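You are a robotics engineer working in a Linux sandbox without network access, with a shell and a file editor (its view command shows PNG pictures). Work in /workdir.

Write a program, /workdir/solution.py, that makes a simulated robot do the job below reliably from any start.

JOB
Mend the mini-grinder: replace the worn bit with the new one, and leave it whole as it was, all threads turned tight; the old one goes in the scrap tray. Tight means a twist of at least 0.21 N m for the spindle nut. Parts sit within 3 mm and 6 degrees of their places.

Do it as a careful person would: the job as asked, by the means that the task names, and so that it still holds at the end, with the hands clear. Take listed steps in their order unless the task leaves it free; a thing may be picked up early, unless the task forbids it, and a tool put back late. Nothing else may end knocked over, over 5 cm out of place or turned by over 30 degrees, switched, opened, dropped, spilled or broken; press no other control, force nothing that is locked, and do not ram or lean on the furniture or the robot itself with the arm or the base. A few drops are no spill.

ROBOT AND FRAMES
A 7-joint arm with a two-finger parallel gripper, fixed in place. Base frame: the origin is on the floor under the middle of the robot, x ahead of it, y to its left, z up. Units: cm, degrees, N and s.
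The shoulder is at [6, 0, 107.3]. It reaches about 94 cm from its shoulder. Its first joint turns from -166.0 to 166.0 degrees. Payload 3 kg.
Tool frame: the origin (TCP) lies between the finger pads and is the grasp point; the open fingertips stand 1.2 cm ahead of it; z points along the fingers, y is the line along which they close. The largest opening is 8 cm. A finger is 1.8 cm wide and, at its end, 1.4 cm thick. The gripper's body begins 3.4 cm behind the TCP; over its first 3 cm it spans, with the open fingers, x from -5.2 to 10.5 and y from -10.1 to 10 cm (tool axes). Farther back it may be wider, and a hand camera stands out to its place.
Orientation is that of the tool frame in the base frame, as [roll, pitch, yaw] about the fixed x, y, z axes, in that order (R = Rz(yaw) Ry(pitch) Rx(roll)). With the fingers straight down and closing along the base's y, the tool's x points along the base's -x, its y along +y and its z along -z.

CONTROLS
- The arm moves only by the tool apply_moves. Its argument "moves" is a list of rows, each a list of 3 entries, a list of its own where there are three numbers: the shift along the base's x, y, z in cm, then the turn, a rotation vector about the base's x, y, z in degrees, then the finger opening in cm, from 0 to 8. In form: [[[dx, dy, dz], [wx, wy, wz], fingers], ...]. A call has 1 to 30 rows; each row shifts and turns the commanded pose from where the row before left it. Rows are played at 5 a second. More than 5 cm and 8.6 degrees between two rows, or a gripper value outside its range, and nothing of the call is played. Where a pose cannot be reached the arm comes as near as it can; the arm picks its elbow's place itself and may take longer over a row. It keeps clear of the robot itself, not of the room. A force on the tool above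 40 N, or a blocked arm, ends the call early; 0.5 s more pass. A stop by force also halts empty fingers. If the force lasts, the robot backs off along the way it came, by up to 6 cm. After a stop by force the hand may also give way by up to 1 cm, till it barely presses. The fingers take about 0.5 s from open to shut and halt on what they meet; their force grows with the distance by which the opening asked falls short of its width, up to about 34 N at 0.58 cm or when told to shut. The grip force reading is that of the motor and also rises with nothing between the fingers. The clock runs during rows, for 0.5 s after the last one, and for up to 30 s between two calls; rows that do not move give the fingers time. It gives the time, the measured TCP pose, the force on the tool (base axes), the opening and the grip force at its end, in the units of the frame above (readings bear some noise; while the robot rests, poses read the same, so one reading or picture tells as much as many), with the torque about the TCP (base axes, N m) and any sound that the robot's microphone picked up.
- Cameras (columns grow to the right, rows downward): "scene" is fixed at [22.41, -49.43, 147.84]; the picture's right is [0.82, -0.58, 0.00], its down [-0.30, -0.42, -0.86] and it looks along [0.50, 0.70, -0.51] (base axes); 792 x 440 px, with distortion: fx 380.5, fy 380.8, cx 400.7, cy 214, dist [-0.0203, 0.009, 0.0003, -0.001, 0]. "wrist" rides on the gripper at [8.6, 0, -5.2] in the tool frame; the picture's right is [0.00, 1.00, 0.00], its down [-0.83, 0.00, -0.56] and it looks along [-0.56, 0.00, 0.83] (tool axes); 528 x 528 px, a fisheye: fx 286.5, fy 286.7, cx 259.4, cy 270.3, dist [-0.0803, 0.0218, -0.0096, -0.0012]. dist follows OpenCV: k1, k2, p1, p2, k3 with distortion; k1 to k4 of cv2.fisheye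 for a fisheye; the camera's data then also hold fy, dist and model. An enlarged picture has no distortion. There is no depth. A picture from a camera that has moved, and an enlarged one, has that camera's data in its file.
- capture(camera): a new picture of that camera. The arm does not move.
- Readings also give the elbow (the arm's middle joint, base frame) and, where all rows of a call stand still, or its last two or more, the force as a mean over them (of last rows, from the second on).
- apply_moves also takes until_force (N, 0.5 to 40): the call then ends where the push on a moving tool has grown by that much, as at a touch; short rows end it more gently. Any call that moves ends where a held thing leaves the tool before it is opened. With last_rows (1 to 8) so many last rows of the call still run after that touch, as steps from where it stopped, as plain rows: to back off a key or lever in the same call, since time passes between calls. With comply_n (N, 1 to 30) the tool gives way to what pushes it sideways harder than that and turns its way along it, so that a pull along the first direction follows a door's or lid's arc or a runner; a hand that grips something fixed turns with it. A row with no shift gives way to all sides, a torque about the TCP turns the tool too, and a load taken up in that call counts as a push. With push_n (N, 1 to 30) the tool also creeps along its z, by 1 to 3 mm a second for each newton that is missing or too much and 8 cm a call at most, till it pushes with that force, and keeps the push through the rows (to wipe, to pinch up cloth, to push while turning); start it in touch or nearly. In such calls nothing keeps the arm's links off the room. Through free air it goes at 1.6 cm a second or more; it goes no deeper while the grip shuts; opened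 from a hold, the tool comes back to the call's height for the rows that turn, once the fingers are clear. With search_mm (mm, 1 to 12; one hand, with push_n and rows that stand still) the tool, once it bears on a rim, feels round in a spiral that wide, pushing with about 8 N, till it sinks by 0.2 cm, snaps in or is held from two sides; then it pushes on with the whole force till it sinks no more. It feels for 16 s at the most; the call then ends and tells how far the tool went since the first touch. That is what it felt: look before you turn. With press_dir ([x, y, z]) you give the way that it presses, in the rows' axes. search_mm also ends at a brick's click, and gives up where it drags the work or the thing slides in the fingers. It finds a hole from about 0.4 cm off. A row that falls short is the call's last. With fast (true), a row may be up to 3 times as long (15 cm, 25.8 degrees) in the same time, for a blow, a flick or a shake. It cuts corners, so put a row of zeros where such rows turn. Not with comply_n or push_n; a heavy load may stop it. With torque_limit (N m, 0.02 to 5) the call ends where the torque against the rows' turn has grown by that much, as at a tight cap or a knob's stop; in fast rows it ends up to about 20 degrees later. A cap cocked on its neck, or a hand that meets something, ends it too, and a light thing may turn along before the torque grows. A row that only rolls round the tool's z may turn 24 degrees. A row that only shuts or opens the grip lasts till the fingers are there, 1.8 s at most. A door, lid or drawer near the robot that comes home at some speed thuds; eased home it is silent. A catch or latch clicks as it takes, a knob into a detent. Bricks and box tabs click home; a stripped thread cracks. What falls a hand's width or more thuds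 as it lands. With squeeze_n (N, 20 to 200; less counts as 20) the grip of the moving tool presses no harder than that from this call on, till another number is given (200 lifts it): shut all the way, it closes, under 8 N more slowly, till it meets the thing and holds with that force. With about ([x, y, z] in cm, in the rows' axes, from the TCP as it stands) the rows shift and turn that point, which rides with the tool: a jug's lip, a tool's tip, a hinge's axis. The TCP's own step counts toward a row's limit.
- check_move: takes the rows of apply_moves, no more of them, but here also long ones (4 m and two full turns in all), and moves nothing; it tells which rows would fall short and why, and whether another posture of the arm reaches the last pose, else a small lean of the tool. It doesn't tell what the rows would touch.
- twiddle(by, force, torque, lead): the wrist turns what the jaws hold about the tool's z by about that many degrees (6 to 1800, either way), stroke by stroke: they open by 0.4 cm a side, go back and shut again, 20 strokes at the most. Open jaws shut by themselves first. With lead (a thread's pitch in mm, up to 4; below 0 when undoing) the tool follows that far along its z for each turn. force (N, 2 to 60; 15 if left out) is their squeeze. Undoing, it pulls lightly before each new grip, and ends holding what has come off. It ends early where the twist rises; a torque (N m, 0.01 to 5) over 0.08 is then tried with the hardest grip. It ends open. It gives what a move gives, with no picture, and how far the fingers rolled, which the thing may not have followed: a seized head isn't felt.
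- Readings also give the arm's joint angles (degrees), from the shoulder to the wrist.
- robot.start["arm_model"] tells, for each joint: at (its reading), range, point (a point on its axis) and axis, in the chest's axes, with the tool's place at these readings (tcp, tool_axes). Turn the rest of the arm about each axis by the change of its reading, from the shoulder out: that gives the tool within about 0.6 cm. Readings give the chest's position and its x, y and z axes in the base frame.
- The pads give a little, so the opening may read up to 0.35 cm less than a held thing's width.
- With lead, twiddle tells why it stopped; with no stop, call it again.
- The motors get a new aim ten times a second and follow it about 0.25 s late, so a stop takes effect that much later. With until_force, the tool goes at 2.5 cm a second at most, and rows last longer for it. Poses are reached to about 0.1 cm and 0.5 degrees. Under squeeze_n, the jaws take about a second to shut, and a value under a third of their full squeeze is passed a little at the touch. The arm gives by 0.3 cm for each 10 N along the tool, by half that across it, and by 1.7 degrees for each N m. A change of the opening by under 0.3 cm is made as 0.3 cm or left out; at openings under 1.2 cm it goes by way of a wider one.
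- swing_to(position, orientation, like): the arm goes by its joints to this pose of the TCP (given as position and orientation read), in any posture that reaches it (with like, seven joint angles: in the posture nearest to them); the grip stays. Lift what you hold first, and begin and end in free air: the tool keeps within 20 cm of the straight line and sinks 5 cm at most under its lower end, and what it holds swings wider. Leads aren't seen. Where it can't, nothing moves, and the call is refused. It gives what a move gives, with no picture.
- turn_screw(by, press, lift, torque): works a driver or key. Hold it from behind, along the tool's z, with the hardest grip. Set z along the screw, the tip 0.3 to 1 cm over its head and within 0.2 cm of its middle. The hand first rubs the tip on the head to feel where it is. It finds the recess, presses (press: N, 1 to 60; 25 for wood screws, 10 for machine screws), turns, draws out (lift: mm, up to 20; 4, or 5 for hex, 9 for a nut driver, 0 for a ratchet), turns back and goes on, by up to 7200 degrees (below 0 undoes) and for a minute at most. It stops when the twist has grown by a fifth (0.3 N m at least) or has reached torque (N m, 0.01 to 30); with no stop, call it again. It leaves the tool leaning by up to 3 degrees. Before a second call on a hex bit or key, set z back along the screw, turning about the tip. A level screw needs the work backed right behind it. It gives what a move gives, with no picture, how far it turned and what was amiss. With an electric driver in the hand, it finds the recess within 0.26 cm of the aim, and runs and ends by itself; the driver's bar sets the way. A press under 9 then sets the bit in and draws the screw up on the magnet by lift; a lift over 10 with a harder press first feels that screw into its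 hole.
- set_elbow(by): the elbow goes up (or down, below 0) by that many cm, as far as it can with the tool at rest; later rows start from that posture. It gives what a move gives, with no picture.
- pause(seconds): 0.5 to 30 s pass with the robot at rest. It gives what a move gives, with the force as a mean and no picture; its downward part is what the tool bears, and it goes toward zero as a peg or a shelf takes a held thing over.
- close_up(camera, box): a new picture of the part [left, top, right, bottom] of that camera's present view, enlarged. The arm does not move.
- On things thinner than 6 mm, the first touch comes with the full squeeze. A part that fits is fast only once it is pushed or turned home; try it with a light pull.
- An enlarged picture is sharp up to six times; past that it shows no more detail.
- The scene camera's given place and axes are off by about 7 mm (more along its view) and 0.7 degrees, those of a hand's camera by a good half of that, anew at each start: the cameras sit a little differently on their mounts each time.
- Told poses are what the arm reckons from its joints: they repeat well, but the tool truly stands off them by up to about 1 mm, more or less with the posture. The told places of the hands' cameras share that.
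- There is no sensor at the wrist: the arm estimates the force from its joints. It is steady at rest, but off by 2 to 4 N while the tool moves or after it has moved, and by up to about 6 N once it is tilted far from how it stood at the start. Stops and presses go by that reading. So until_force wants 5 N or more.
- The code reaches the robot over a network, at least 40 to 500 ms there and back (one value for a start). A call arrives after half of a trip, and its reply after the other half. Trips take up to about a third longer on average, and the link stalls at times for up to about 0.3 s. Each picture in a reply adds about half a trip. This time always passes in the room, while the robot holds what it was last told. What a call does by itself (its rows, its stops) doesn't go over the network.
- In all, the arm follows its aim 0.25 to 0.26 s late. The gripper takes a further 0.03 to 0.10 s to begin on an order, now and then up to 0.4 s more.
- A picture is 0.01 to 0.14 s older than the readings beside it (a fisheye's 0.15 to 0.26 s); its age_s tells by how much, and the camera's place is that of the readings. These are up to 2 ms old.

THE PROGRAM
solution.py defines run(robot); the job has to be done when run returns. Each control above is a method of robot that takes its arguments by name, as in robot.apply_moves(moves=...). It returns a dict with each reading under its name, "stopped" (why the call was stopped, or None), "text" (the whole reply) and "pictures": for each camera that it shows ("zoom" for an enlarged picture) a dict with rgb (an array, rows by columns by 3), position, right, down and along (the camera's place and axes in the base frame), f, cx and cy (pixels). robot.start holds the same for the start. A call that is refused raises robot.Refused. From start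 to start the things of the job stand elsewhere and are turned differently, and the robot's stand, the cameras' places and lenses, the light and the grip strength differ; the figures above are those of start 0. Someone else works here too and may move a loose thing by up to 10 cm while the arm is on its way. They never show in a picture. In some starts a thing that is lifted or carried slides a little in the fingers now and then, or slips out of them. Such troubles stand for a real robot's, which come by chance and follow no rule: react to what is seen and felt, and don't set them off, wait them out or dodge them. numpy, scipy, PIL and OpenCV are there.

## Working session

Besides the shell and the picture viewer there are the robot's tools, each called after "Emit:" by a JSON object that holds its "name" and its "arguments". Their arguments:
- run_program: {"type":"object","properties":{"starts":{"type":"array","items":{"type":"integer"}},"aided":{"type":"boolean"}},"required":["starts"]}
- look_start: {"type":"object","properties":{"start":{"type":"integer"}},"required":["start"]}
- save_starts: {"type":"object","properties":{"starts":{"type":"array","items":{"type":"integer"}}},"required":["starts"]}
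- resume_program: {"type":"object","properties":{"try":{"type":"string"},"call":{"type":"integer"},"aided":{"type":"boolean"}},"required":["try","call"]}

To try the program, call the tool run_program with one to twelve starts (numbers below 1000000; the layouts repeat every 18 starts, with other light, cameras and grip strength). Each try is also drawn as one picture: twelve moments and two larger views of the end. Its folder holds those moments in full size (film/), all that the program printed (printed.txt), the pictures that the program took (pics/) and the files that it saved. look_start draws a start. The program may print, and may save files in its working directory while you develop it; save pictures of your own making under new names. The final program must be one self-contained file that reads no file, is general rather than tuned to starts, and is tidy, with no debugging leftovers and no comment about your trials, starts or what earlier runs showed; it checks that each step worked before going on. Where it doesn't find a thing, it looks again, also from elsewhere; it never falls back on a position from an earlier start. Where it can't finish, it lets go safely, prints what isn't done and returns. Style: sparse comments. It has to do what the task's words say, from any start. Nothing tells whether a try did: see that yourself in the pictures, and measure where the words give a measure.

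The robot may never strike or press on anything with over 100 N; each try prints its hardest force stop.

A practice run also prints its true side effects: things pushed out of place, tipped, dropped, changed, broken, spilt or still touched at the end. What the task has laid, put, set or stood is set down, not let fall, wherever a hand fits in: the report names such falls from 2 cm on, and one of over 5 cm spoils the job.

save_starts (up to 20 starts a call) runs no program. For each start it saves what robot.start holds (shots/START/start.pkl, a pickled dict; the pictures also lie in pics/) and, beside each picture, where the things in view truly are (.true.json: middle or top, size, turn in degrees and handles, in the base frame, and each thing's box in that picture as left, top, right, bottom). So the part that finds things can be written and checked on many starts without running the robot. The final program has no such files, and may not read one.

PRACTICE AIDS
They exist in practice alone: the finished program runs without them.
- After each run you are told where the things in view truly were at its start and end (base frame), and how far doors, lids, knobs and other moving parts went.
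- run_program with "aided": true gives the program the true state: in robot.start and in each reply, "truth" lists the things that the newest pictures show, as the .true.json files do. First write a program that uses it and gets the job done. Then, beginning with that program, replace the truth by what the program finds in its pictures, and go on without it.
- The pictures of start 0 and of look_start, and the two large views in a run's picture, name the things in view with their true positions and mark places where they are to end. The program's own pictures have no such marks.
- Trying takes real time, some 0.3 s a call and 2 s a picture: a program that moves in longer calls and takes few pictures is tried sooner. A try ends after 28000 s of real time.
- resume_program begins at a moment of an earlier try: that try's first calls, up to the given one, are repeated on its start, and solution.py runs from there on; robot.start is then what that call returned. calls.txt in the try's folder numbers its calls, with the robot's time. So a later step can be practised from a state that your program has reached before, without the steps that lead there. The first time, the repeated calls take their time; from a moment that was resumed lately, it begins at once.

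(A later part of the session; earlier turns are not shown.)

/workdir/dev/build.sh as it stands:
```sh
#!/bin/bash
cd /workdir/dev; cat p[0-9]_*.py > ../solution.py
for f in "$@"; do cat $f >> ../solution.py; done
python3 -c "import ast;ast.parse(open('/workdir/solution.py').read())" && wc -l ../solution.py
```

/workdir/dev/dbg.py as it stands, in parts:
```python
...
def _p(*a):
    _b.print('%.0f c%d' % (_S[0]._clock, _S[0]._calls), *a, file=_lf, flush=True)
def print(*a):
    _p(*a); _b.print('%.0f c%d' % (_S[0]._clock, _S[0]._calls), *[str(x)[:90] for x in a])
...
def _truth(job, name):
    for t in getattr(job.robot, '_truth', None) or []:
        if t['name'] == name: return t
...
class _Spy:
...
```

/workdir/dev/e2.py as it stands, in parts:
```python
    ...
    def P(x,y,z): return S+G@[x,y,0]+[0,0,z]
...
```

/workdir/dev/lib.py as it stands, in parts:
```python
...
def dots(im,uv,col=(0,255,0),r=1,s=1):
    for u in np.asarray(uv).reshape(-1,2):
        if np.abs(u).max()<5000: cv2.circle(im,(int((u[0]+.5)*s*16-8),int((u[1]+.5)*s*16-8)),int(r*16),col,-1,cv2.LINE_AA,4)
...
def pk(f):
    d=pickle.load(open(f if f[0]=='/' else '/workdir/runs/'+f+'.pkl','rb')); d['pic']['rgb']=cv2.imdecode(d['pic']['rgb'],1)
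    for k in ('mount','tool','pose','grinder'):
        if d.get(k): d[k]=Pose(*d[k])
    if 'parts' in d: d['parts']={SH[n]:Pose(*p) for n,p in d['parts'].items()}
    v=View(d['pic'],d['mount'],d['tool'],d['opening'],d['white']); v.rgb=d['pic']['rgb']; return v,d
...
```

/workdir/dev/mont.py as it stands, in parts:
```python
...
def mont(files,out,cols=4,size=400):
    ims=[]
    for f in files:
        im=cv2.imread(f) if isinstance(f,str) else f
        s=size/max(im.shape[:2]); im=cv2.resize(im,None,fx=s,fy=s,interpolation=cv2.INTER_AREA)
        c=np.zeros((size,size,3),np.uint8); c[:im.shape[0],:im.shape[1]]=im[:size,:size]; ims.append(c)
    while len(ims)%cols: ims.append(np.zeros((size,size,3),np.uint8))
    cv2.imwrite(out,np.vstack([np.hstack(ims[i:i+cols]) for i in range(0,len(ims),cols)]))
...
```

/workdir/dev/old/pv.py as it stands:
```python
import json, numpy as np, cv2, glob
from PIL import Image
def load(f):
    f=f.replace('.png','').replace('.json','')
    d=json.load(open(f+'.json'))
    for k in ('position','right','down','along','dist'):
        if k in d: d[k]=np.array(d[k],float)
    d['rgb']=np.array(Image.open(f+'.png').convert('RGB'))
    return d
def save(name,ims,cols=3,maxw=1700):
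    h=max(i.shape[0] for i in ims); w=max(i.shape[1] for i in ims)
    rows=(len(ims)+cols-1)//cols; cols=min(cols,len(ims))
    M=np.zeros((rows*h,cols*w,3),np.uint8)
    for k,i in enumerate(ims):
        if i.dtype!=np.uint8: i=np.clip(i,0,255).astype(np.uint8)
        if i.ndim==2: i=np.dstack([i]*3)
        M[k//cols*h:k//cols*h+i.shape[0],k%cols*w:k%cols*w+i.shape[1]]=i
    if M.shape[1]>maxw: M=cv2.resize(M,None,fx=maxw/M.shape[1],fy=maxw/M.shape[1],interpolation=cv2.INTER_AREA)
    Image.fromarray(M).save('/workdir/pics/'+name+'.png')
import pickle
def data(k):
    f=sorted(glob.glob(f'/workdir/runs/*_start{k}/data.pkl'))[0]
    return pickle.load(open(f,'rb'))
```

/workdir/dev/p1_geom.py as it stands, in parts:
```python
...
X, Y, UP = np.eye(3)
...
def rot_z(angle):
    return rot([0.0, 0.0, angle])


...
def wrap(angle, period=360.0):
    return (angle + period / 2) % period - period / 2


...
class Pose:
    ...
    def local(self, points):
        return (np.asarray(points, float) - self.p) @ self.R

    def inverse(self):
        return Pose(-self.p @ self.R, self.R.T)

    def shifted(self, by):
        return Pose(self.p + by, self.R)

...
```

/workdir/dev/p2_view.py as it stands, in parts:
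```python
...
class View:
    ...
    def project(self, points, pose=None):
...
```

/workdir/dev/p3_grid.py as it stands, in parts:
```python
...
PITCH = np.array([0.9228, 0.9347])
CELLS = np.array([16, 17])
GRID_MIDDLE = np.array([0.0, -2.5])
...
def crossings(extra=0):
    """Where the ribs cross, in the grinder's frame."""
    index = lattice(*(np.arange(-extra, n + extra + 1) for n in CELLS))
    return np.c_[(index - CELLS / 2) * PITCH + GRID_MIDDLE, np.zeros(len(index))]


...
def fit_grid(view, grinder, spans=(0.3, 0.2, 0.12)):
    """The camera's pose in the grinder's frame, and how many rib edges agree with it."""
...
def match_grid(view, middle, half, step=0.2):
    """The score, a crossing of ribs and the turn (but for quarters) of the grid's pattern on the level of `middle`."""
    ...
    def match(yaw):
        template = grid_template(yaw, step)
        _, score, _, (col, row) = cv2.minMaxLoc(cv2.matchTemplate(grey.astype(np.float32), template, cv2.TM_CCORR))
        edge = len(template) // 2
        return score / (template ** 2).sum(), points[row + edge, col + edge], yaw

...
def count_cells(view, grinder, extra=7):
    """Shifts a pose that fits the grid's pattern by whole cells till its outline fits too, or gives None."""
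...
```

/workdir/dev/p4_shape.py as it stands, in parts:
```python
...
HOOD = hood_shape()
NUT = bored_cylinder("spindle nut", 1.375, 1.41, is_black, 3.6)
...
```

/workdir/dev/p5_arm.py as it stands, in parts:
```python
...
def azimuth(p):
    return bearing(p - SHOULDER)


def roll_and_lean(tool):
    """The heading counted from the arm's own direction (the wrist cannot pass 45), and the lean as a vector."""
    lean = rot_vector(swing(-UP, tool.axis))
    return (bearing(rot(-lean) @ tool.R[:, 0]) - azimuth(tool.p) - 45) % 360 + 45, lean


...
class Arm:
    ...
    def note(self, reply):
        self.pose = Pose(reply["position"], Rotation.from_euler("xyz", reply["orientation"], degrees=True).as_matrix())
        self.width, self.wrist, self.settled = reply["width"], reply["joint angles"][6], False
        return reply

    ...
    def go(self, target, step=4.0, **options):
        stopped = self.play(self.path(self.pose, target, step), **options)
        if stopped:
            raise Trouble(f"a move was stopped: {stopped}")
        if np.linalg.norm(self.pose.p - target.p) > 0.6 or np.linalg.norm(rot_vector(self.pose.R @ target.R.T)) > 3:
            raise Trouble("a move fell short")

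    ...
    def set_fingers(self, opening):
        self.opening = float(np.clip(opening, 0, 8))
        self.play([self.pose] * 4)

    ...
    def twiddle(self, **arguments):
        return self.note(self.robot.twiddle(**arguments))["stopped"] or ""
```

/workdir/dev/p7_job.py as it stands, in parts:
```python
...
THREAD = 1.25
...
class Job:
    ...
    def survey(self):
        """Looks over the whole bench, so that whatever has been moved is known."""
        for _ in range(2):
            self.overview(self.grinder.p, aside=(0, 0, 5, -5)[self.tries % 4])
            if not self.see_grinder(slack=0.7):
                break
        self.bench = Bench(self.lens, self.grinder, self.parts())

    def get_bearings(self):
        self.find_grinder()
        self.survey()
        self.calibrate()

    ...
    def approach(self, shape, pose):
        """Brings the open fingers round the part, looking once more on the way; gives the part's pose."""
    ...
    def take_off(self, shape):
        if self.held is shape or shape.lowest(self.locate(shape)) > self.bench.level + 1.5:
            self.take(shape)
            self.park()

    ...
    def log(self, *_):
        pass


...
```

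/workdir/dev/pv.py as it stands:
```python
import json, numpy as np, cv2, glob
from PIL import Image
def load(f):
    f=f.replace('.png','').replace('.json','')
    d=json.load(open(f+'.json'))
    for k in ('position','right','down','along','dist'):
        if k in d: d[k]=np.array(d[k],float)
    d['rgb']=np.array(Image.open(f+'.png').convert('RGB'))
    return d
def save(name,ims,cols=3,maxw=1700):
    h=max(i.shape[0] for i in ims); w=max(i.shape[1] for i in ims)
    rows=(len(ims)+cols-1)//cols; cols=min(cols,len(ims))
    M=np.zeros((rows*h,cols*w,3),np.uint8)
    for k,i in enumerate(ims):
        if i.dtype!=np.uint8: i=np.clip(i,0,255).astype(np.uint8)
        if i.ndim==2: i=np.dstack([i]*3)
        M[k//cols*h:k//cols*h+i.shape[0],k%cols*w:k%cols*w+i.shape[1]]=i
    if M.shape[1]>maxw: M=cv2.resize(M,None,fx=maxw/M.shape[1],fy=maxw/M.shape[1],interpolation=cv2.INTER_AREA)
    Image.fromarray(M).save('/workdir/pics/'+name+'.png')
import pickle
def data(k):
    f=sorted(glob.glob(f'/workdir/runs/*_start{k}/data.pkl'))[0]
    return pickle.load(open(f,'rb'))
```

```bash
cd /workdir/runs; sed -n '196,204p' 015_start6/calls.txt | cut -c1-260; cd ../dev; python3 - <<'E'
from lib import *
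v,d=pk('015_start6/fit025')
for t in d['truth']: print({k:t[k] for k in t if k!='box'})
for n in ['fit022','fit023','fit024']:
    v,d=pk('015_start6/'+n); print(n, roll_and_lean(v.tool), v.tool.p, v.tool.yaw, azimuth(v.tool.p))
E
ls /workdir/runs/015_start3/look18*; sed -n 1,60p lib.py
```

```text
196 491.9 s capture
197 492.6 s close_up
198 494.0 s apply_moves
199 496.4 s apply_moves
200 559.0 s twiddle
201 566.0 s apply_moves
202 570.9 s apply_moves
203 572.5 s apply_moves
204 579.5 s apply_moves
{'name': 'mini-grinder', 'centre': [52.3, 23.7, 78.8], 'size': [16.4, 17.8, 11.5], 'yaw': -18.0, 'tilt': 0, 'foot_top_z': [73.0, 84.5]}
{'name': 'new bit', 'centre': [53.0, 25.9, 82.1], 'size': [2.5, 2.5, 2.5], 'yaw': -153.0, 'tilt': 180, 'foot_top_z': [80.9, 83.4]}
{'name': 'splash hood', 'centre': [48.3, 48.2, 76.3], 'size': [10.1, 5.1, 6.7], 'yaw': -19.0, 'tilt': 0, 'foot_top_z': [73.0, 79.7]}
{'name': 'spindle nut', 'centre': [53.1, 25.9, 84.1], 'size': [2.8, 2.8, 1.4], 'yaw': 146.0, 'tilt': 0, 'foot_top_z': [83.4, 84.8]}
{'name': 'worn bit', 'centre': [33.6, 41.3, 74.6], 'size': [2.5, 2.5, 2.5], 'yaw': -19.0, 'tilt': 0, 'foot_top_z': [73.4, 75.9]}
{'name': 'mini scrap', 'top': [33.5, 41.5, 73.4], 'size': [11.4, 9.4], 'yaw': -47.0}
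{'name': 'spares board', 'centre': [71.3, 11.6, 74.0], 'size': [9.0, 12.0, 2.0], 'yaw': -74.0, 'tilt': 0, 'foot_top_z': [73.0, 75.0]}
{'name': 'scrap tray', 'centre': [33.5, 41.5, 74.4], 'size': [12.0, 10.0, 2.8], 'yaw': -47.0, 'tilt': 0, 'foot_top_z': [73.0, 75.8]}
{'name': 'grinder leaflet', 'centre': [78.1, 43.6, 86.3], 'size': [42.0, 19.3, 26.5], 'yaw': -44.0, 'tilt': 0, 'foot_top_z': [73.0, 99.5]}
fit022 (np.float64(222.53290572211398), array([-0.031,  0.221,  0.   ])) [53.   25.91 89.11] -108.6 28.8669197447393
fit023 (np.float64(222.04442604679042), array([0.127, 0.062, 0.   ])) [53.04 25.92 89.24] -109.09999999999998 28.85566121971652
fit024 (np.float64(222.053770247618), array([0.127, 0.062, 0.   ])) [53.04 25.91 89.12] -109.09999999999998 28.846317018888936
/workdir/runs/015_start3/look186.pkl
import glob
for _f in sorted(glob.glob('/workdir/dev/p[0-9]_*.py')):
    exec(compile(open(_f).read(),_f,'exec'))
from pv import load,save,data
def tool_of(r): return Pose(r['position'],Rotation.from_euler('xyz',r['orientation'],degrees=True).as_matrix())
def vw(e,mount=None,white=210.):
    v=View(e['pic'],mount,tool_of(e['read']),e['read']['width'],white); v.rgb=e['pic']['rgb']; return v
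def tru(d,name):
    for T in [e['truth'] for e in d['log']]+[d['start'].get('truth')]:
        for t in T or []:
            if t['name']==name: return t
def true_grinder(d):
    g=tru(d,'mini-grinder'); R=rot_z(g['yaw'])
    return Pose(at_height(np.array(g['centre'])+R@[0,2.42,0],80.5),R)
def dots(im,uv,col=(0,255,0),r=1,s=1):
    for u in np.asarray(uv).reshape(-1,2):
        if np.abs(u).max()<5000: cv2.circle(im,(int((u[0]+.5)*s*16-8),int((u[1]+.5)*s*16-8)),int(r*16),col,-1,cv2.LINE_AA,4)
np.set_printoptions(precision=3,suppress=True,linewidth=170)
def calib(d):
    G=true_grinder(d); S=[]
    v=vw(d['log'][0]); H=find_grid(v,G.p); white=grid_white(v,H)*210
    for j in range(3,8):
        v=vw(d['log'][j]); F=find_grid(v,G.p,G.yaw,14)
        if F: S.append((v.told,F.inverse()@v.pose))
    X,H,sc=solve_mount(S,G)
    return X,H,white
def show(shape,pose,v,col=(0,255,0)):
    im=v.rgb.copy(); dots(im,v.project(pose(shape.shown(pose,v)[0])),col,0.8); return im
_NOM=Pose([8.6,0,-5.2],Rotation.from_matrix(np.array([[0,1,0],[-.829,0,-.559],[-.559,0,.829]]).T).as_matrix())
def rv(run,n,mount=None,white=210.,opening=8.,tool=None):
    f=glob.glob('/workdir/runs/%s/pics/%03d_*.png'%(run,n)); f=[x for x in f if 'scene' not in x][0]
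    p=load(f); v=View(p,mount,None,opening,white); v.tool=tool or (v.told@_NOM.inverse() if p.get('model') else None); v.rgb=p['rgb']; return v
def zooms(run): return sorted(int(f.split('/')[-1].split('_')[0]) for f in glob.glob('/workdir/runs/%s/pics/*_zoom.png'%run))
import pickle
SH={s.name:s for s in (HOOD,NUT,WORN,NEW)}
def pk(f):
    d=pickle.load(open(f if f[0]=='/' else '/workdir/runs/'+f+'.pkl','rb')); d['pic']['rgb']=cv2.imdecode(d['pic']['rgb'],1)
    for k in ('mount','tool','pose','grinder'):
        if d.get(k): d[k]=Pose(*d[k])
    if 'parts' in d: d['parts']={SH[n]:Pose(*p) for n,p in d['parts'].items()}
    v=View(d['pic'],d['mount'],d['tool'],d['opening'],d['white']); v.rgb=d['pic']['rgb']; return v,d
def bench_im(b,cands=(),G=None):
    im=np.clip(b.view.colours(b.points)*210,0,255); im[~b.seen]*=.45
    im=cv2.resize(im.astype(np.uint8),None,fx=2,fy=2)
    for m,c in ((b.top,(255,255,0)),(b.tall,(255,0,0)),((b.ground>0)&~b.tall,(255,0,255))):
        cs,_=cv2.findContours(cv2.resize(m.astype(np.uint8),None,fx=2,fy=2,interpolation=0),cv2.RETR_LIST,cv2.CHAIN_APPROX_NONE); cv2.drawContours(im,cs,-1,c,1)
    for i,p in enumerate(cands):
        u=b.cells(p)*2; cv2.putText(im,str(i),(int(u[0]+5),int(u[1]-5)),0,.6,(255,128,0),2); dots(im,u,(255,128,0),2)
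    return im
def looks(run): return sorted(glob.glob('/workdir/runs/%s/look*.pkl'%run))
def calib(d,k=None,_c=calib):
    if k is None: return _c(d)
    X,H,w=pickle.load(open('/workdir/dev/calib.pkl','rb'))[k]; return Pose(*X),Pose(*H),w
```

```bash
cd /workdir/runs; grep -n "new bit" 015_start6/log.txt | cut -c1-150; grep "new bit" 015_start14/log.txt | cut -c1-150; cd ../dev; cat mont.py; python3 - <<'E'
from lib import *
v,d=pk('015_start3/look186'); G=d['grinder']
print(v.tool.p, roll_and_lean(v.tool))
for lev in (0,-1,1):
    sc,c,t=match_grid(v,G.p+lev*UP,24); print(sc,c,t,G.yaw, G.local(c))
    R = rot_z(G.yaw + wrap(t - G.yaw, 90))
    cam,ag=fit_grid(v, Pose(c - R @ np.r_[GRID_MIDDLE, 0], R) @ Pose(np.r_[CELLS % 2 * PITCH / 2, 0])); P=v.pose@cam.inverse()
    print(ag,G.local(P.p),P.tilt,count_cells(v,P))
im=v.rgb.copy(); dots(im,v.project(G(crossings())),r=1); save(im,'a')
E
```

```text
2:53 c35 #1 search new bit [62.65 11.23 74.34] tilt 90 s0.98 err [0.05 0.13 0.14]
16:367 c120 #11 see new bit [62.76 11.21 74.14] tilt 86 s0.62 err [ 0.16  0.11 -0.06]
17:376 c126 #12 held new bit [0.17 0.13 0.85] ax [-0.76 -0.01 -0.65] s0.91 err [0.04 0.18 0.07]
18:384 c131 #13 held new bit [0.25 0.11 0.69] ax [-0.6  -0.01 -0.8 ] s0.71 err [-0.15 -0.11  0.17]
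19:406 c144 #14 see new bit [60.9   2.32 74.38] tilt 0 s1.00 err [0.   0.12 0.18]
20:415 c150 #15 held new bit [0.02 0.09 0.8 ] ax [-0.  0. -1.] s0.98 err [-0.08  0.11  0.06]
21:422 c155 #16 held new bit [0.02 0.08 0.81] ax [-0.01  0.   -1.  ] s0.90 err [-0.1   0.12  0.1 ]
22:428 c157 lowered new bit 2.4
24:435 c159 felt new bit -0.05
25:441 c165 #17 see new bit [53.03 25.95 82.29] tilt 0 s0.83 err [-0.07  0.15  0.19]
26:441 c165 seat new bit [ 0.    0.01 -0.01] 0.09
54 c35 #1 search new bit [81.4  37.57 74.28] tilt 0 s1.00 err [0.   0.07 0.08]
379 c120 #11 see new bit [81.3  37.42 74.29] tilt 0 s0.77 err [-0.1  -0.08  0.09]
388 c126 #12 held new bit [-0.02  0.06  0.77] ax [ 0.26 -0.01 -0.97] s0.79 err [-0.15 -0.12  0.01]
398 c131 #13 held new bit [-0.02 -0.    0.76] ax [ 0.26 -0.01 -0.97] s0.99 err [0.1  0.13 0.04]
421 c144 #14 see new bit [78.17  6.73 74.3 ] tilt 0 s0.98 err [0.07 0.03 0.1 ]
430 c150 #15 held new bit [ 0.05 -0.    0.87] ax [-0.01 -0.01 -1.  ] s0.99 err [0.11 0.09 0.05]
438 c155 #16 held new bit [0.04 0.   0.88] ax [-0.01 -0.   -1.  ] s0.93 err [0.03 0.07 0.1 ]
444 c157 lowered new bit 2.4
456 c159 felt new bit -0.01
463 c165 #17 see new bit [64.01 38.93 82.28] tilt 1 s0.89 err [0.01 0.03 0.18]
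463 c165 seat new bit [0.01 0.07 0.06] 0.76
import sys,cv2,numpy as np
def mont(files,out,cols=4,size=400):
    ims=[]
    for f in files:
        im=cv2.imread(f) if isinstance(f,str) else f
        s=size/max(im.shape[:2]); im=cv2.resize(im,None,fx=s,fy=s,interpolation=cv2.INTER_AREA)
        c=np.zeros((size,size,3),np.uint8); c[:im.shape[0],:im.shape[1]]=im[:size,:size]; ims.append(c)
    while len(ims)%cols: ims.append(np.zeros((size,size,3),np.uint8))
    cv2.imwrite(out,np.vstack([np.hstack(ims[i:i+cols]) for i in range(0,len(ims),cols)]))
if __name__=='__main__':
    fs=[]
    for a in sys.argv[1:]:
        if ':' in a:
            r,ns=a.split(':'); fs+=['/workdir/runs/%s/fit%03d.jpg'%(r,int(n)) for n in ns.split(',')]
        else: fs.append(a)
    mont(fs,'/workdir/pics/m.png')
[61.72 42.48 89.17] (np.float64(184.97835719349), array([-0.013, -0.283,  0.   ]))
0.7550979 [56.39  41.278 80.581] 42.0 -47.60745000193505 [-2.754 -4.797  0.   ]
356 [-2.756 -1.839 -0.001] 0.4368489440241244 None
0.2816932 [58.59  43.678 79.581] 42.0 -47.60745000193505 [-3.044 -1.554 -1.   ]
355 [-2.752  0.956  0.031] 0.4930773768995856 None
0.24545772 [57.79  47.078 81.581] 42.0 -47.60745000193505 [-6.094  0.147  1.   ]
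198 [-6.434  3.746  0.087] 0.6158488340451912 <lib.Pose object at 0x7ffb411c67b0>Traceback (most recent call last):
  File "<stdin>", line 9, in <module>
  File "/workdir/dev/pv.py", line 11, in save
    h=max(i.shape[0] for i in ims); w=max(i.shape[1] for i in ims)
  File "/workdir/dev/pv.py", line 11, in <genexpr>
    h=max(i.shape[0] for i in ims); w=max(i.shape[1] for i in ims)
          ^^^^^^^
AttributeError: 'str' object has no attribute 'shape'
```

```bash
cd /workdir/dev; cat pv.py | sed -n 8,23p; python3 - <<'E'
from lib import *
import mont
v,d=pk('015_start3/look186'); G=d['grinder']
im=v.rgb.copy(); dots(im,v.project(G(crossings())),r=1)
ims=[im[...,::-1]]
for f in ('015_start6/fit014','015_start6/fit017','015_start14/fit014','015_start14/fit017','015_start6/fit001'):
    v,d=pk(f); ims.append(v.rgb[...,::-1].copy())
mont.mont(ims,'/workdir/pics/m.png',3,500)
E
```

```text
    d['rgb']=np.array(Image.open(f+'.png').convert('RGB'))
    return d
def save(name,ims,cols=3,maxw=1700):
    h=max(i.shape[0] for i in ims); w=max(i.shape[1] for i in ims)
    rows=(len(ims)+cols-1)//cols; cols=min(cols,len(ims))
    M=np.zeros((rows*h,cols*w,3),np.uint8)
    for k,i in enumerate(ims):
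        if i.dtype!=np.uint8: i=np.clip(i,0,255).astype(np.uint8)
        if i.ndim==2: i=np.dstack([i]*3)
        M[k//cols*h:k//cols*h+i.shape[0],k%cols*w:k%cols*w+i.shape[1]]=i
    if M.shape[1]>maxw: M=cv2.resize(M,None,fx=maxw/M.shape[1],fy=maxw/M.shape[1],interpolation=cv2.INTER_AREA)
    Image.fromarray(M).save('/workdir/pics/'+name+'.png')
import pickle
def data(k):
    f=sorted(glob.glob(f'/workdir/runs/*_start{k}/data.pkl'))[0]
    return pickle.load(open(f,'rb'))
```

View /workdir/pics/m.png

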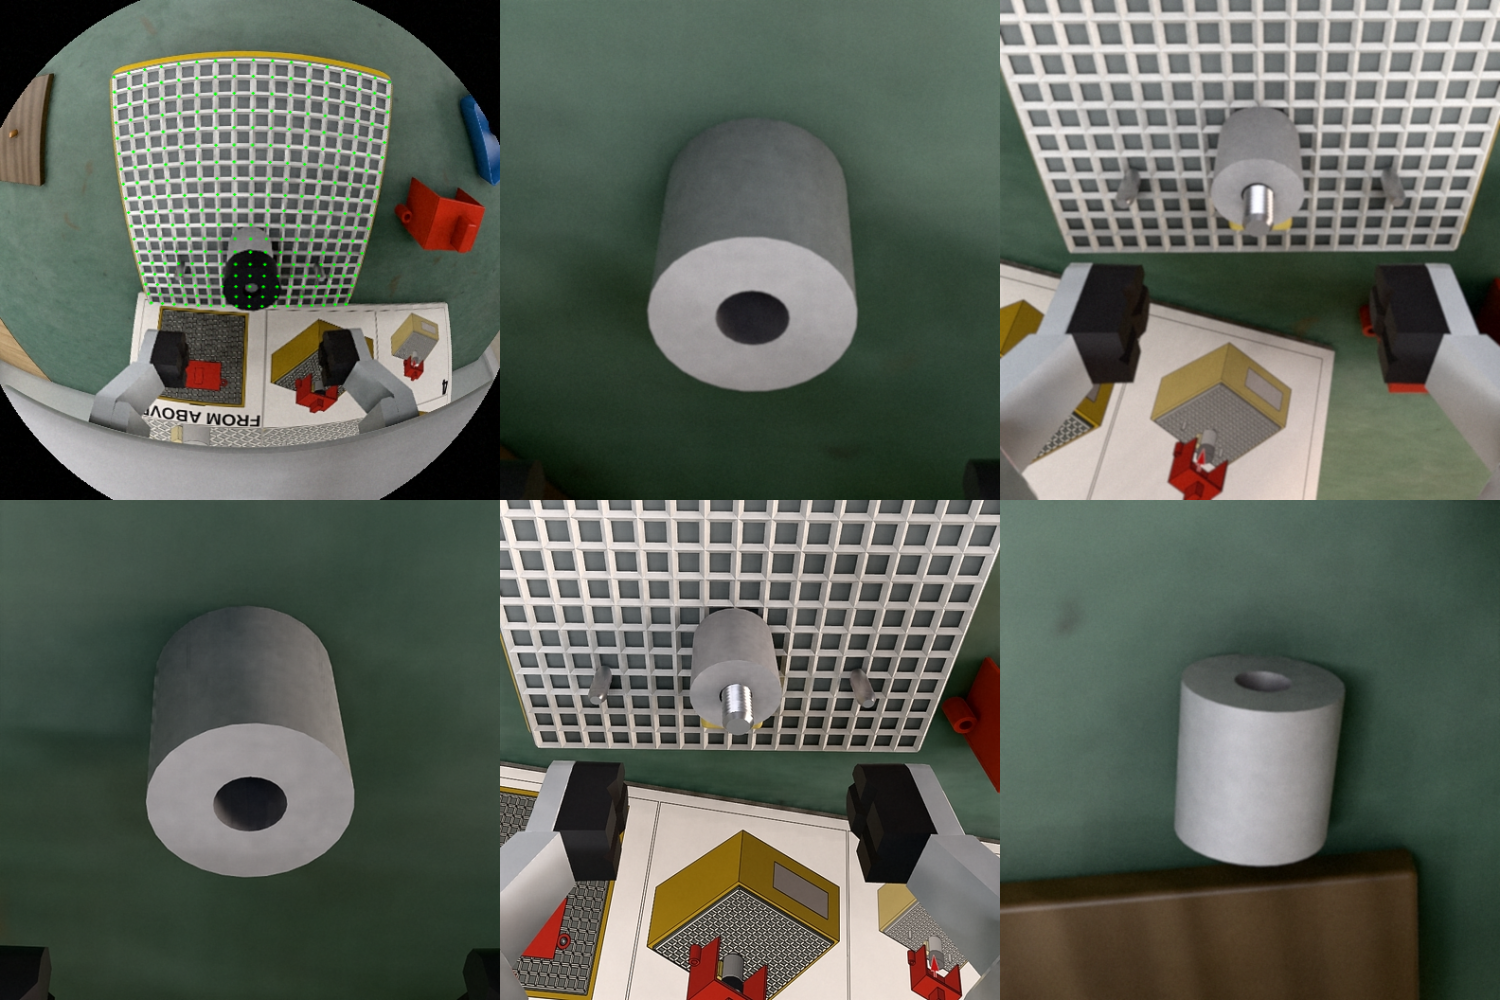

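```bash
cd /workdir/dev; cat > e6.py <<'E'

def run(robot):
    spy = _Spy(robot); job = Job(spy); arm = job.arm
    job.get_bearings(); job.survey(); job.take_off(HOOD); job.survey()
    job.approach(NUT, job.grinder @ NUT.seat)
    def read(tag, pic=True):
        r = arm.note(spy.pause(seconds=0.5))
        if pic: spy.capture(camera='wrist')
        _p(tag, 'yaw %.1f' % arm.pose.yaw, 'nut', (_truth(job, 'spindle nut') or {}).get('yaw'), 'G', (_truth(job, 'mini-grinder') or {}).get('yaw'), 'T', r['ft_torque'], 'F', r['contact_force'], r['width'], r['gripper_force'])
        return r
    def turn(a, n=1, **k):
        return arm.note(spy.apply_moves(moves=[[[0, 0, 0], [0, 0, a], arm.opening]] * n, **k))
    def breakaway(tag):
        read(tag + ' open'); arm.set_fingers(0); read(tag + ' shut')
        for i in range(10): turn(1.0 if i < 6 else 4); read(tag)
    breakaway('A')
    for i in range(24):
        turn(-3 if i < 5 else -1.5); r = read('B')
        if abs(r['ft_torque'][2]) > 0.5: break
    arm.set_fingers(4.2)
    breakaway('C')
    turn(8, 8); arm.set_fingers(4.2); turn(-8, 8)
    r = arm.note(spy.twiddle(by=360, lead=THREAD, force=20, torque=0.35)); _p(r['text'])
    job.approach(NUT, job.grinder @ NUT.seat)
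    breakaway('D')
    turn(-2, 30, torque_limit=0.3); read('E'); read('E'); arm.set_fingers(4.2)
    breakaway('E')
E
./build.sh dbg.py e6.py
```

```text
1484 ../solution.py
```

Emit:
{"name": "run_program", "arguments": {"starts": [6,2], "aided": true}}

```text
start 6: the program ran to its end; ended at 380 s after 290 calls; force stops 0; side effects: mini nut is still touched; picture: runs/016_start6/film.png
truly, at the start (base frame, cm): mini-grinder middle [52.4, 23.5, 78.8], turned -19.0 degrees; new bit middle [62.6, 11.1, 74.2], turned 96.0 degrees; splash hood middle [53.4, 26.5, 83.9], turned -19.0 degrees; spindle nut middle [53.1, 25.8, 84.1], turned -19.0 degrees; worn bit middle [53.1, 25.8, 82.1], turned -19.0 degrees; mini scrap top [33.5, 41.5, 73.4], turned -47.0 degrees; scrap tray middle [33.5, 41.5, 74.4], turned -47.0 degrees
truly, at the end (base frame, cm): mini-grinder middle [52.4, 23.6, 78.8], turned -19.0 degrees; new bit middle [62.6, 11.1, 74.2], turned 96.0 degrees; splash hood middle [46.2, 50.1, 76.3], turned -19.0 degrees; spindle nut middle [53.1, 25.8, 84.1], turned -12.0 degrees; worn bit middle [53.1, 25.8, 82.1], turned -19.0 degrees; mini scrap top [33.5, 41.5, 73.4], turned -47.0 degrees; spares board middle [71.3, 11.6, 74.0], turned -74.0 degrees; scrap tray middle [33.5, 41.5, 74.4], turned -47.0 degrees; grinder leaflet middle [78.1, 43.6, 86.3], turned -44.0 degrees

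start 2: the program ran to its end; ended at 278 s after 289 calls; force stops 0; side effects: mini nut is still touched; picture: runs/016_start2/film.png
truly, at the start (base frame, cm): mini-grinder middle [42.5, 34.6, 78.8], turned -52.0 degrees; new bit middle [54.9, 15.7, 74.2], turned 61.0 degrees; splash hood middle [45.0, 36.5, 83.9], turned -52.0 degrees; spindle nut middle [44.4, 36.1, 84.1], turned -52.0 degrees; worn bit middle [44.4, 36.1, 82.1], turned -52.0 degrees; mini scrap top [25.3, 46.8, 73.4], turned -63.0 degrees; spares board middle [69.9, 17.3, 74.0], turned -47.0 degrees
truly, at the end (base frame, cm): mini-grinder middle [42.5, 34.6, 78.8], turned -52.0 degrees; new bit middle [54.9, 15.7, 74.2], turned 61.0 degrees; splash hood middle [26.9, 64.7, 76.3], turned -52.0 degrees; spindle nut middle [44.4, 36.1, 84.1], turned -35.0 degrees; worn bit middle [44.4, 36.1, 82.1], turned -52.0 degrees; mini scrap top [25.3, 46.8, 73.4], turned -63.0 degrees; grinder leaflet middle [56.9, 55.6, 86.3], turned -55.0 degrees; scrap tray middle [25.3, 46.8, 74.4], turned -63.0 degrees; spares board middle [69.9, 17.3, 74.0], turned -47.0 degrees
```

```bash
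cd /workdir/runs; sed -n '6,200p' 016_start6/log.txt | cut -d' ' -f3- | sed 's/ F .*\] / /; s/T \[[^,]*,[^,]*,/T/' | cut -c1-150 | paste - - | column -t -s$'\t' | cut -c1-200; echo;  sed -n '6,200p' 016_start2/log.txt | cut -d' ' -f3- | sed 's/ F .*\] / /; s/T \[[^,]*,[^,]*,/T/' | grep -E '^[A-E] |twid' | awk '{print $1,$(NF-8),$(NF-6),$(NF-2)}' | tr '\n' '|'
```

```text
A -142.5 -52.0 0.08]|A -142.5 -52.0 0.07]|A -141.6 -52.0 -0.03]|A -140.7 -51.0 -0.01]|A -139.7 -50.0 0.0]|A -138.7 -49.0 0.05]|A -137.5 -48.0 -0.05]|A -136.6 -47.0 -0.02]|A -132.4 -43.0 -0.08]|A -128.7 -39.0 0.02]|A -124.5 -35.0 0.04]|A -120.4 -31.0 0.12]|B -123.2 -34.0 -0.07]|B -126.3 -37.0 -0.14]|B -129.4 -40.0 -0.14]|B -132.2 -43.0 -0.05]|B -135.3 -46.0 -0.01]|B -136.7 -47.0 0.04]|B -138.4 -49.0 0.08]|B -139.8 -50.0 0.09]|B -141.2 -51.0 0.02]|B -142.8 -53.0 0.08]|B -144.2 -54.0 0.07]|B -145.7 -56.0 0.1]|B -147.2 -57.0 0.07]|B -148.7 -59.0 0.08]|B -150.1 -60.0 0.03]|B -151.5 -62.0 -0.02]|B -153.2 -63.0 0.08]|B -154.5 -64.0 0.01]|B -156.0 -66.0 0.16]|B -157.6 -67.0 0.25]|B -159.1 -67.0 0.14]|B -160.7 -68.0 0.19]|B -162.1 -68.0 0.05]|B -163.7 -68.0 0.02]|C -163.7 -68.0 -0.06]|C -163.8 -68.0 -0.1]|C -163.0 -67.0 -0.26]|C -162.2 -66.0 -0.18]|C -161.3 -65.0 -0.22]|C -160.1 -64.0 -0.18]|C -159.2 -63.0 -0.05]|C -158.2 -62.0 -0.14]|C -154.2 -58.0 -0.12]|C -149.9 -54.0 -0.08]|C -146.1 -50.0 -0.18]|C -142.1 -46.0 -0.1]|twiddle at wrist torque|D -141.9 -71.0 0.11]|D -142.1 -71.0 0.13]|D -141.5 -70.0 -0.01]|D -140.7 -70.0 -0.01]|D -139.4 -68.0 0.07]|D -138.4 -67.0 0.03]|D -137.6 -66.0 0.0]|D -136.2 -65.0 -0.08]|D -132.3 -61.0 0.04]|D -128.2 -57.0 -0.08]|D -124.3 -53.0 -0.16]|D -120.2 -48.0 -0.21]|E -129.9 -57.0 0.02]|E -129.9 -57.0 -0.01]|E -129.9 -57.0 0.02]|E -129.9 -57.0 0.05]|E -129.0 -56.0 -0.09]|E -128.1 -55.0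 -0.06]|E -127.2 -54.0 -0.05]|E -125.9 -53.0 -0.01]|E -125.0 -52.0 -0.1]|E -124.0 -51.0 -0.14]|E -119.9 -47.0 0.05]|E -116.2 -43.0 -0.06]|E -112.1 -39.0 -0.04]|E -107.9 -35.0 -0.04]|bash: column: command not found
```

```bash
cd /workdir/runs; python3 - <<'E'
import re
for s in (6,2):
    out=[]
    for l in open(f'016_start{s}/log.txt'):
        m=re.match(r'\S+ \S+ ([A-E])( \w+)? yaw (\S+) nut (\S+) G (\S+) T \[(.*?)\] F \[(.*?)\] (\S+) (\S+)',l)
        if m: out.append('%s%s %s/%s %s'%(m[1],m[2] or '',m[3],m[4][:-2],m[6].split(',')[2]) + (' g%s'%m[9] if m[2] else ''))
        elif 'twid' in l or 'apply' in l: out.append('\n'+l[:250])
    if s==6: print(' | '.join(out))
    else: print([o for o in out if o[0]=='\n' or 'shut' in o])
E
grep -A22 "clock" 016_start6/log.txt | head -30 | cut -c1-200
```

```text
A open -109.0/-19  -0.04 g0.0 | A shut -109.0/-19  -0.05 g39.5 | A -108.1/-18  -0.14 | A -107.1/-17  -0.09 | A -106.1/-16  0.04 | A -105.2/-15  0.03 | A -104.2/-14  -0.05 | A -103.2/-13  0.05 | A -99.2/-9  0.05 | A -95.2/-5  0.06 | A -90.9/-1  -0.03 | A -86.8/3  0.01 | B -89.8/0  0.02 | B -93.0/-3  0.01 | B -95.7/-6  0.08 | B -98.8/-9  0.07 | B -101.8/-12  0.0 | B -103.6/-14  0.02 | B -104.8/-15  -0.04 | B -106.2/-16  -0.08 | B -107.6/-18  -0.01 | B -109.2/-19  -0.02 | B -110.8/-21  0.08 | B -112.2/-22  0.12 | B -113.7/-24  0.12 | B -115.2/-25  -0.09 | B -116.8/-27  0.07 | B -118.2/-28  -0.04 | B -119.7/-29  0.04 | B -121.2/-30  0.05 | B -122.8/-32  0.08 | B -124.3/-32  0.03 | B -125.9/-33  0.02 | B -127.4/-33  0.0 | B -129.0/-33  0.2 | B -130.4/-33  -0.01 | C open -130.5/-33  0.01 g0.0 | C shut -130.7/-33  0.02 g40.2 | C -129.8/-32  0.05 | C -128.5/-31  -0.22 | C -127.7/-30  -0.25 | C -126.8/-29  -0.07 | C -125.7/-28  -0.08 | C -124.8/-27  0.03 | C -120.5/-22  0.01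 | C -116.5/-18  0.04 | C -112.7/-14  -0.03 | C -108.5/-10  -0.06 | 
284 c207 twiddle 360 [53.15, 25.83, 85.13] 4.17 220.0 4 the twist at the wrist rose to the torque asked for 
 | D open -109.4/-37  0.02 g0.1 | D shut -109.6/-37  0.14 g39.5 | D -108.7/-36  -0.17 | D -107.5/-35  -0.23 | D -106.7/-34  -0.06 | D -105.5/-33  0.01 | D -104.7/-32  -0.16 | D -103.3/-30  0.01 | D -99.7/-27  -0.08 | D -95.5/-23  -0.04 | D -91.3/-18  0.03 | D -87.4/-14  0.03 | 
336 c250 apply_moves [53.14, 25.83, 85.06] ['stopped in row 12: the torque grew by the amount asked; the commanded pose is now the measured one']
 | E -107.9/-33  -0.12 | E -107.8/-33  -0.16 | E open -107.8/-33  -0.01 g0.1 | E shut -107.8/-33  0.04 g40.4 | E -106.9/-32  -0.2 | E -106.0/-32  -0.15 | E -105.1/-31  0.07 | E -104.0/-30  -0.02 | E -103.0/-29  0.05 | E -101.9/-28  -0.06 | E -97.8/-24  0.01 | E -94.1/-20  0.0 | E -90.0/-16  -0.02 | E -85.9/-12  -0.01
['A shut -142.5/-52  0.07 g45.1', 'C shut -163.8/-68  -0.1 g44.6', '\n208 c206 twiddle 360 [44.35, 36.06, 85.14] 4.2 90.0 3 the twist at the wrist rose to the torque asked for \n', 'D shut -142.1/-71  0.13 g44.8', "\n247 c249 apply_moves [44.4, 36.06, 85.05] ['stopped in row 7: the torque grew by the amount asked; the commanded pose is now the measured one']\n", 'E shut -129.9/-57  0.05 g44.7']
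284 c207 clock: 283.9
position: [53.15, 25.83, 85.13]
orientation: [180.0, 0.5, -150.6]
contact_force: [0.8, 0.2, 0.3]
mean force: [0.82, 0.34, 0.34]
ft_torque: [0.07, 0.03, 0.0]
width: 4.17
gripper_force: 0.1
joint angles: [61.1, 22.3, -31.0, 129.6, 21.4, 32.4, -15.6]
elbow: [18.71, 14.19, 133.8]
chest position: [0.01, 0.01, 107.29]
chest axes: [[1.0, 0.0, 0.0], [0.0, 1.0, 0.0], [0.0, 0.0, 1.0]]
fingers rolled: 220.0
strokes: 4
stopped: the twist at the wrist rose to the torque asked for
289 c212 #5 see spindle nut [53.13 25.93 84.21] tilt 1 s0.88 err [-0.07  0.13  0.11]
295 c216 D open yaw -109.4 nut -37.0 G -19.0 T [0.11, 0.09, 0.02] F [0.9, 0.0, 1.2] 4.17 0.1
299 c219 D shut yaw -109.6 nut -37.0 G -19.0 T [0.21, 0.19, 0.14] F [-0.3, -0.8, 3.8] 2.65 39.5
302 c222 D yaw -108.7 nut -36.0 G -19.0 T [0.15, -0.03, -0.17] F [5.3, -1.9, 0.7] 2.65 40.1
306 c225 D yaw -107.5 nut -35.0 G -19.0 T [0.13, -0.01, -0.23] F [5.6, -0.9, 0.4] 2.65 39.6
309 c228 D yaw -106.7 nut -34.0 G -19.0 T [0.18, 0.36, -0.06] F [2.8, -2.0, 0.3] 2.65 39.9
312 c231 D yaw -105.5 nut -33.0 G -19.0 T [0.17, 0.17, 0.01] F [0.7, -3.2, 1.8] 2.65 39.4
315 c234 D yaw -104.7 nut -32.0 G -19.0 T [0.26, 0.04, -0.16] F [6.5, -2.1, -0.1] 2.65 39.7
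```

```bash
cd /workdir/dev; cat > e7.py <<'E'

def run(robot):
    spy = _Spy(robot); job = Job(spy); arm = job.arm
    job.get_bearings(); job.survey(); job.take_off(HOOD); job.survey()
    job.approach(NUT, job.grinder @ NUT.seat)
    home = arm.pose
    def turn(a, n=1, **k):
        return arm.note(robot.apply_moves(moves=[[[0, 0, 0], [0, 0, a], arm.opening]] * n, **k))
    def trial(tag, limit, a, n, pic=True):
        y = arm.pose.yaw
        r = turn(a, n, torque_limit=limit)
        if pic: spy.capture(camera='wrist')
        _p('R', tag, limit, 'stop' if r['stopped'] else 'none', '%.1f' % wrap(arm.pose.yaw - y), (_truth(job, 'spindle nut') or {}).get('yaw'), (_truth(job, 'mini-grinder') or {}).get('yaw'), r['ft_torque'][2], r['width'], r['gripper_force'])
    for limit in (0.1, 0.15, 0.2, 0.25, 0.3, 0.35, 0.4):
        trial('air', limit, -1, 25, False); arm.go(home)
    for deeper in (0, 0.7):
        for limit in (0.2, 0.3, 0.4, 0.5, 0.6, 0.7, 0.85, 1.0):
            arm.go(home.shifted(-UP * deeper)); arm.set_fingers(0)
            trial('nut%.1f' % deeper, limit, -1, 25); arm.set_fingers(4.2)
    for limit in (0.2, 0.3, 0.4, 0.5, 0.6, 0.7, 0.85, 1.0):
        arm.go(home.shifted(-UP * 0.7)); arm.set_fingers(0)
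        trial('undo', limit, 0.5, 8); arm.set_fingers(4.2)
E
./build.sh dbg.py e7.py
```

```text
1479 ../solution.py
```

Emit:
{"name": "run_program", "arguments": {"starts": [0,2], "aided": true}}

```text
start 0: the program ran to its end; ended at 328 s after 193 calls; force stops 0; side effects: none; picture: runs/017_start0/film.png
truly, at the start (base frame, cm): mini-grinder middle [49.7, 46.2, 78.8], turned -66.0 degrees; new bit middle [66.5, 35.7, 74.2], turned 137.0 degrees; splash hood middle [52.6, 47.5, 83.9], turned -66.0 degrees; spindle nut middle [51.9, 47.2, 84.1], turned -66.0 degrees; worn bit middle [51.9, 47.2, 82.1], turned -66.0 degrees; mini scrap top [36.5, 64.6, 73.4], turned -57.0 degrees; scrap tray middle [36.5, 64.6, 74.4], turned -57.0 degrees
truly, at the end (base frame, cm): mini-grinder middle [49.8, 46.2, 78.8], turned -66.0 degrees; new bit middle [66.5, 35.7, 74.2], turned 137.0 degrees; splash hood middle [55.3, 29.7, 76.3], turned -66.0 degrees; spindle nut middle [52.0, 47.2, 84.1], turned -96.0 degrees; worn bit middle [52.0, 47.2, 82.1], turned -66.0 degrees; mini scrap top [36.5, 64.6, 73.4], turned -57.0 degrees; scrap tray middle [36.5, 64.6, 74.4], turned -57.0 degrees; grinder leaflet middle [66.9, 69.4, 86.3], turned -33.0 degrees; spares board middle [65.0, 21.1, 74.0], turned -56.0 degrees

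start 2: the program ran to its end; ended at 333 s after 193 calls; force stops 0; side effects: none; picture: runs/017_start2/film.png
truly, at the start (base frame, cm): mini-grinder middle [42.5, 34.6, 78.8], turned -52.0 degrees; new bit middle [54.9, 15.7, 74.2], turned 61.0 degrees; splash hood middle [45.0, 36.5, 83.9], turned -52.0 degrees; spindle nut middle [44.4, 36.1, 84.1], turned -52.0 degrees; worn bit middle [44.4, 36.1, 82.1], turned -52.0 degrees; mini scrap top [25.3, 46.8, 73.4], turned -63.0 degrees; spares board middle [69.9, 17.3, 74.0], turned -47.0 degrees
truly, at the end (base frame, cm): mini-grinder middle [42.7, 34.7, 78.8], turned -53.0 degrees; new bit middle [54.9, 15.7, 74.2], turned 61.0 degrees; splash hood middle [29.0, 64.8, 76.3], turned -53.0 degrees; spindle nut middle [44.6, 36.2, 84.1], turned -84.0 degrees; worn bit middle [44.6, 36.2, 82.1], turned -53.0 degrees; mini scrap top [25.3, 46.8, 73.4], turned -63.0 degrees; grinder leaflet middle [56.9, 55.6, 86.3], turned -55.0 degrees; scrap tray middle [25.3, 46.8, 74.4], turned -63.0 degrees; spares board middle [69.9, 17.3, 74.0], turned -47.0 degrees
```

```bash
cd /workdir/runs; for s in 0 2; do grep " R " 017_start$s/log.txt | cut -d' ' -f4- | tr '\n' '|'; echo; echo; done
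```

```text
air 0.1 none -24.7 -66.0 -66.0 -0.11 4.39 0.0|air 0.15 none -24.9 -66.0 -66.0 0.1 4.39 0.0|air 0.2 none -24.8 -66.0 -66.0 0.03 4.39 0.1|air 0.25 none -25.1 -66.0 -66.0 0.07 4.39 0.1|air 0.3 none -25.0 -66.0 -66.0 -0.01 4.39 0.0|air 0.35 none -25.3 -66.0 -66.0 0.06 4.39 0.1|air 0.4 none -25.3 -66.0 -66.0 -0.15 4.39 0.0|nut0.0 0.2 stop -1.3 -67.0 -66.0 -0.07 2.71 33.9|nut0.0 0.3 stop -9.7 -77.0 -66.0 -0.11 2.71 33.7|nut0.0 0.4 stop -2.8 -80.0 -66.0 0.18 2.66 33.9|nut0.0 0.5 stop -4.3 -83.0 -66.0 0.41 2.65 33.7|nut0.0 0.6 none -24.2 -90.0 -66.0 0.23 2.71 34.2|nut0.0 0.7 none -24.4 -91.0 -66.0 0.5 2.71 33.6|nut0.0 0.85 none -24.6 -92.0 -66.0 0.36 2.69 34.4|nut0.0 1.0 none -24.4 -93.0 -66.0 0.61 2.69 33.8|nut0.7 0.2 stop -0.7 -93.0 -66.0 -0.1 2.72 33.9|nut0.7 0.3 stop -0.9 -93.0 -66.0 -0.22 2.72 33.5|nut0.7 0.4 stop -11.5 -93.0 -66.0 0.03 2.66 33.8|nut0.7 0.5 stop -14.6 -94.0 -66.0 0.28 2.66 34.5|nut0.7 0.6 none -24.3 -95.0 -66.0 0.35 2.72 34.7|nut0.7 0.7 none -24.4 -96.0 -66.0 0.34 2.71 34.2|nut0.7 0.85 none -23.9 -97.0 -66.0 0.58 2.69 33.5|nut0.7 1.0 none -24.2 -98.0 -66.0 0.45 2.69 33.8|undo 0.2 stop 1.3 -98.0 -66.0 0.34 2.72 33.8|undo 0.3 stop 0.6 -98.0 -66.0 -0.05 2.72 34.0|undo 0.4 none 3.3 -97.0 -66.0 -0.16 2.72 34.4|undo 0.5 none 3.1 -97.0 -66.0 -0.08 2.72 34.2|undo 0.6 none 3.6 -97.0 -66.0 -0.17 2.72 33.6|undo 0.7 none 3.7 -97.0 -66.0 0.25 2.72 33.9|undo 0.85 none 3.2 -96.0 -66.0 -0.1 2.72 34.1|undo 1.0 none 3.6 -96.0 -66.0 0.06 2.72 33.9|

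air 0.1 none -25.2 -52.0 -52.0 -0.13 4.4 0.0|air 0.15 stop -13.8 -52.0 -52.0 -0.01 4.4 0.0|air 0.2 none -24.9 -52.0 -52.0 -0.17 4.4 0.0|air 0.25 none -25.0 -52.0 -52.0 -0.07 4.4 0.0|air 0.3 none -24.9 -52.0 -52.0 -0.12 4.4 0.1|air 0.35 none -24.8 -52.0 -52.0 -0.14 4.4 0.1|air 0.4 none -24.8 -52.0 -52.0 -0.32 4.4 0.0|nut0.0 0.2 stop -10.6 -63.0 -52.0 -0.42 2.68 44.9|nut0.0 0.3 stop -3.9 -67.0 -53.0 -0.15 2.64 45.3|nut0.0 0.4 stop -5.2 -71.0 -53.0 -0.15 2.64 45.1|nut0.0 0.5 stop -12.5 -76.0 -53.0 -0.14 2.64 44.7|nut0.0 0.6 none -24.2 -79.0 -53.0 0.32 2.68 44.3|nut0.0 0.7 none -24.2 -80.0 -53.0 0.26 2.68 44.9|nut0.0 0.85 none -24.2 -81.0 -53.0 0.11 2.68 44.9|nut0.0 1.0 none -24.1 -82.0 -53.0 0.33 2.68 44.0|nut0.7 0.2 stop -0.4 -82.0 -53.0 -0.08 2.72 45.2|nut0.7 0.3 stop -0.9 -82.0 -53.0 -0.42 2.72 45.3|nut0.7 0.4 stop -1.3 -82.0 -53.0 -0.34 2.72 44.7|nut0.7 0.5 stop -15.4 -82.0 -53.0 -0.11 2.64 42.6|nut0.7 0.6 none -24.3 -83.0 -53.0 0.31 2.68 44.9|nut0.7 0.7 none -24.1 -84.0 -53.0 0.41 2.68 45.3|nut0.7 0.85 none -24.1 -85.0 -53.0 0.38 2.68 43.4|nut0.7 1.0 none -24.3 -86.0 -53.0 0.45 2.68 44.9|undo 0.2 stop 0.2 -86.0 -53.0 -0.12 2.72 45.2|undo 0.3 none 3.6 -85.0 -53.0 -0.21 2.68 44.6|undo 0.4 none 3.6 -85.0 -53.0 -0.18 2.72 44.7|undo 0.5 none 3.7 -85.0 -53.0 -0.39 2.72 45.4|undo 0.6 none 3.6 -85.0 -53.0 -0.27 2.72 44.9|undo 0.7 none 3.6 -85.0 -53.0 0.01 2.72 43.8|undo 0.85 none 3.8 -84.0 -53.0 -0.15 2.72 44.7|undo 1.0 none 3.7 -84.0 -53.0 -0.16 2.72 44.8|
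```

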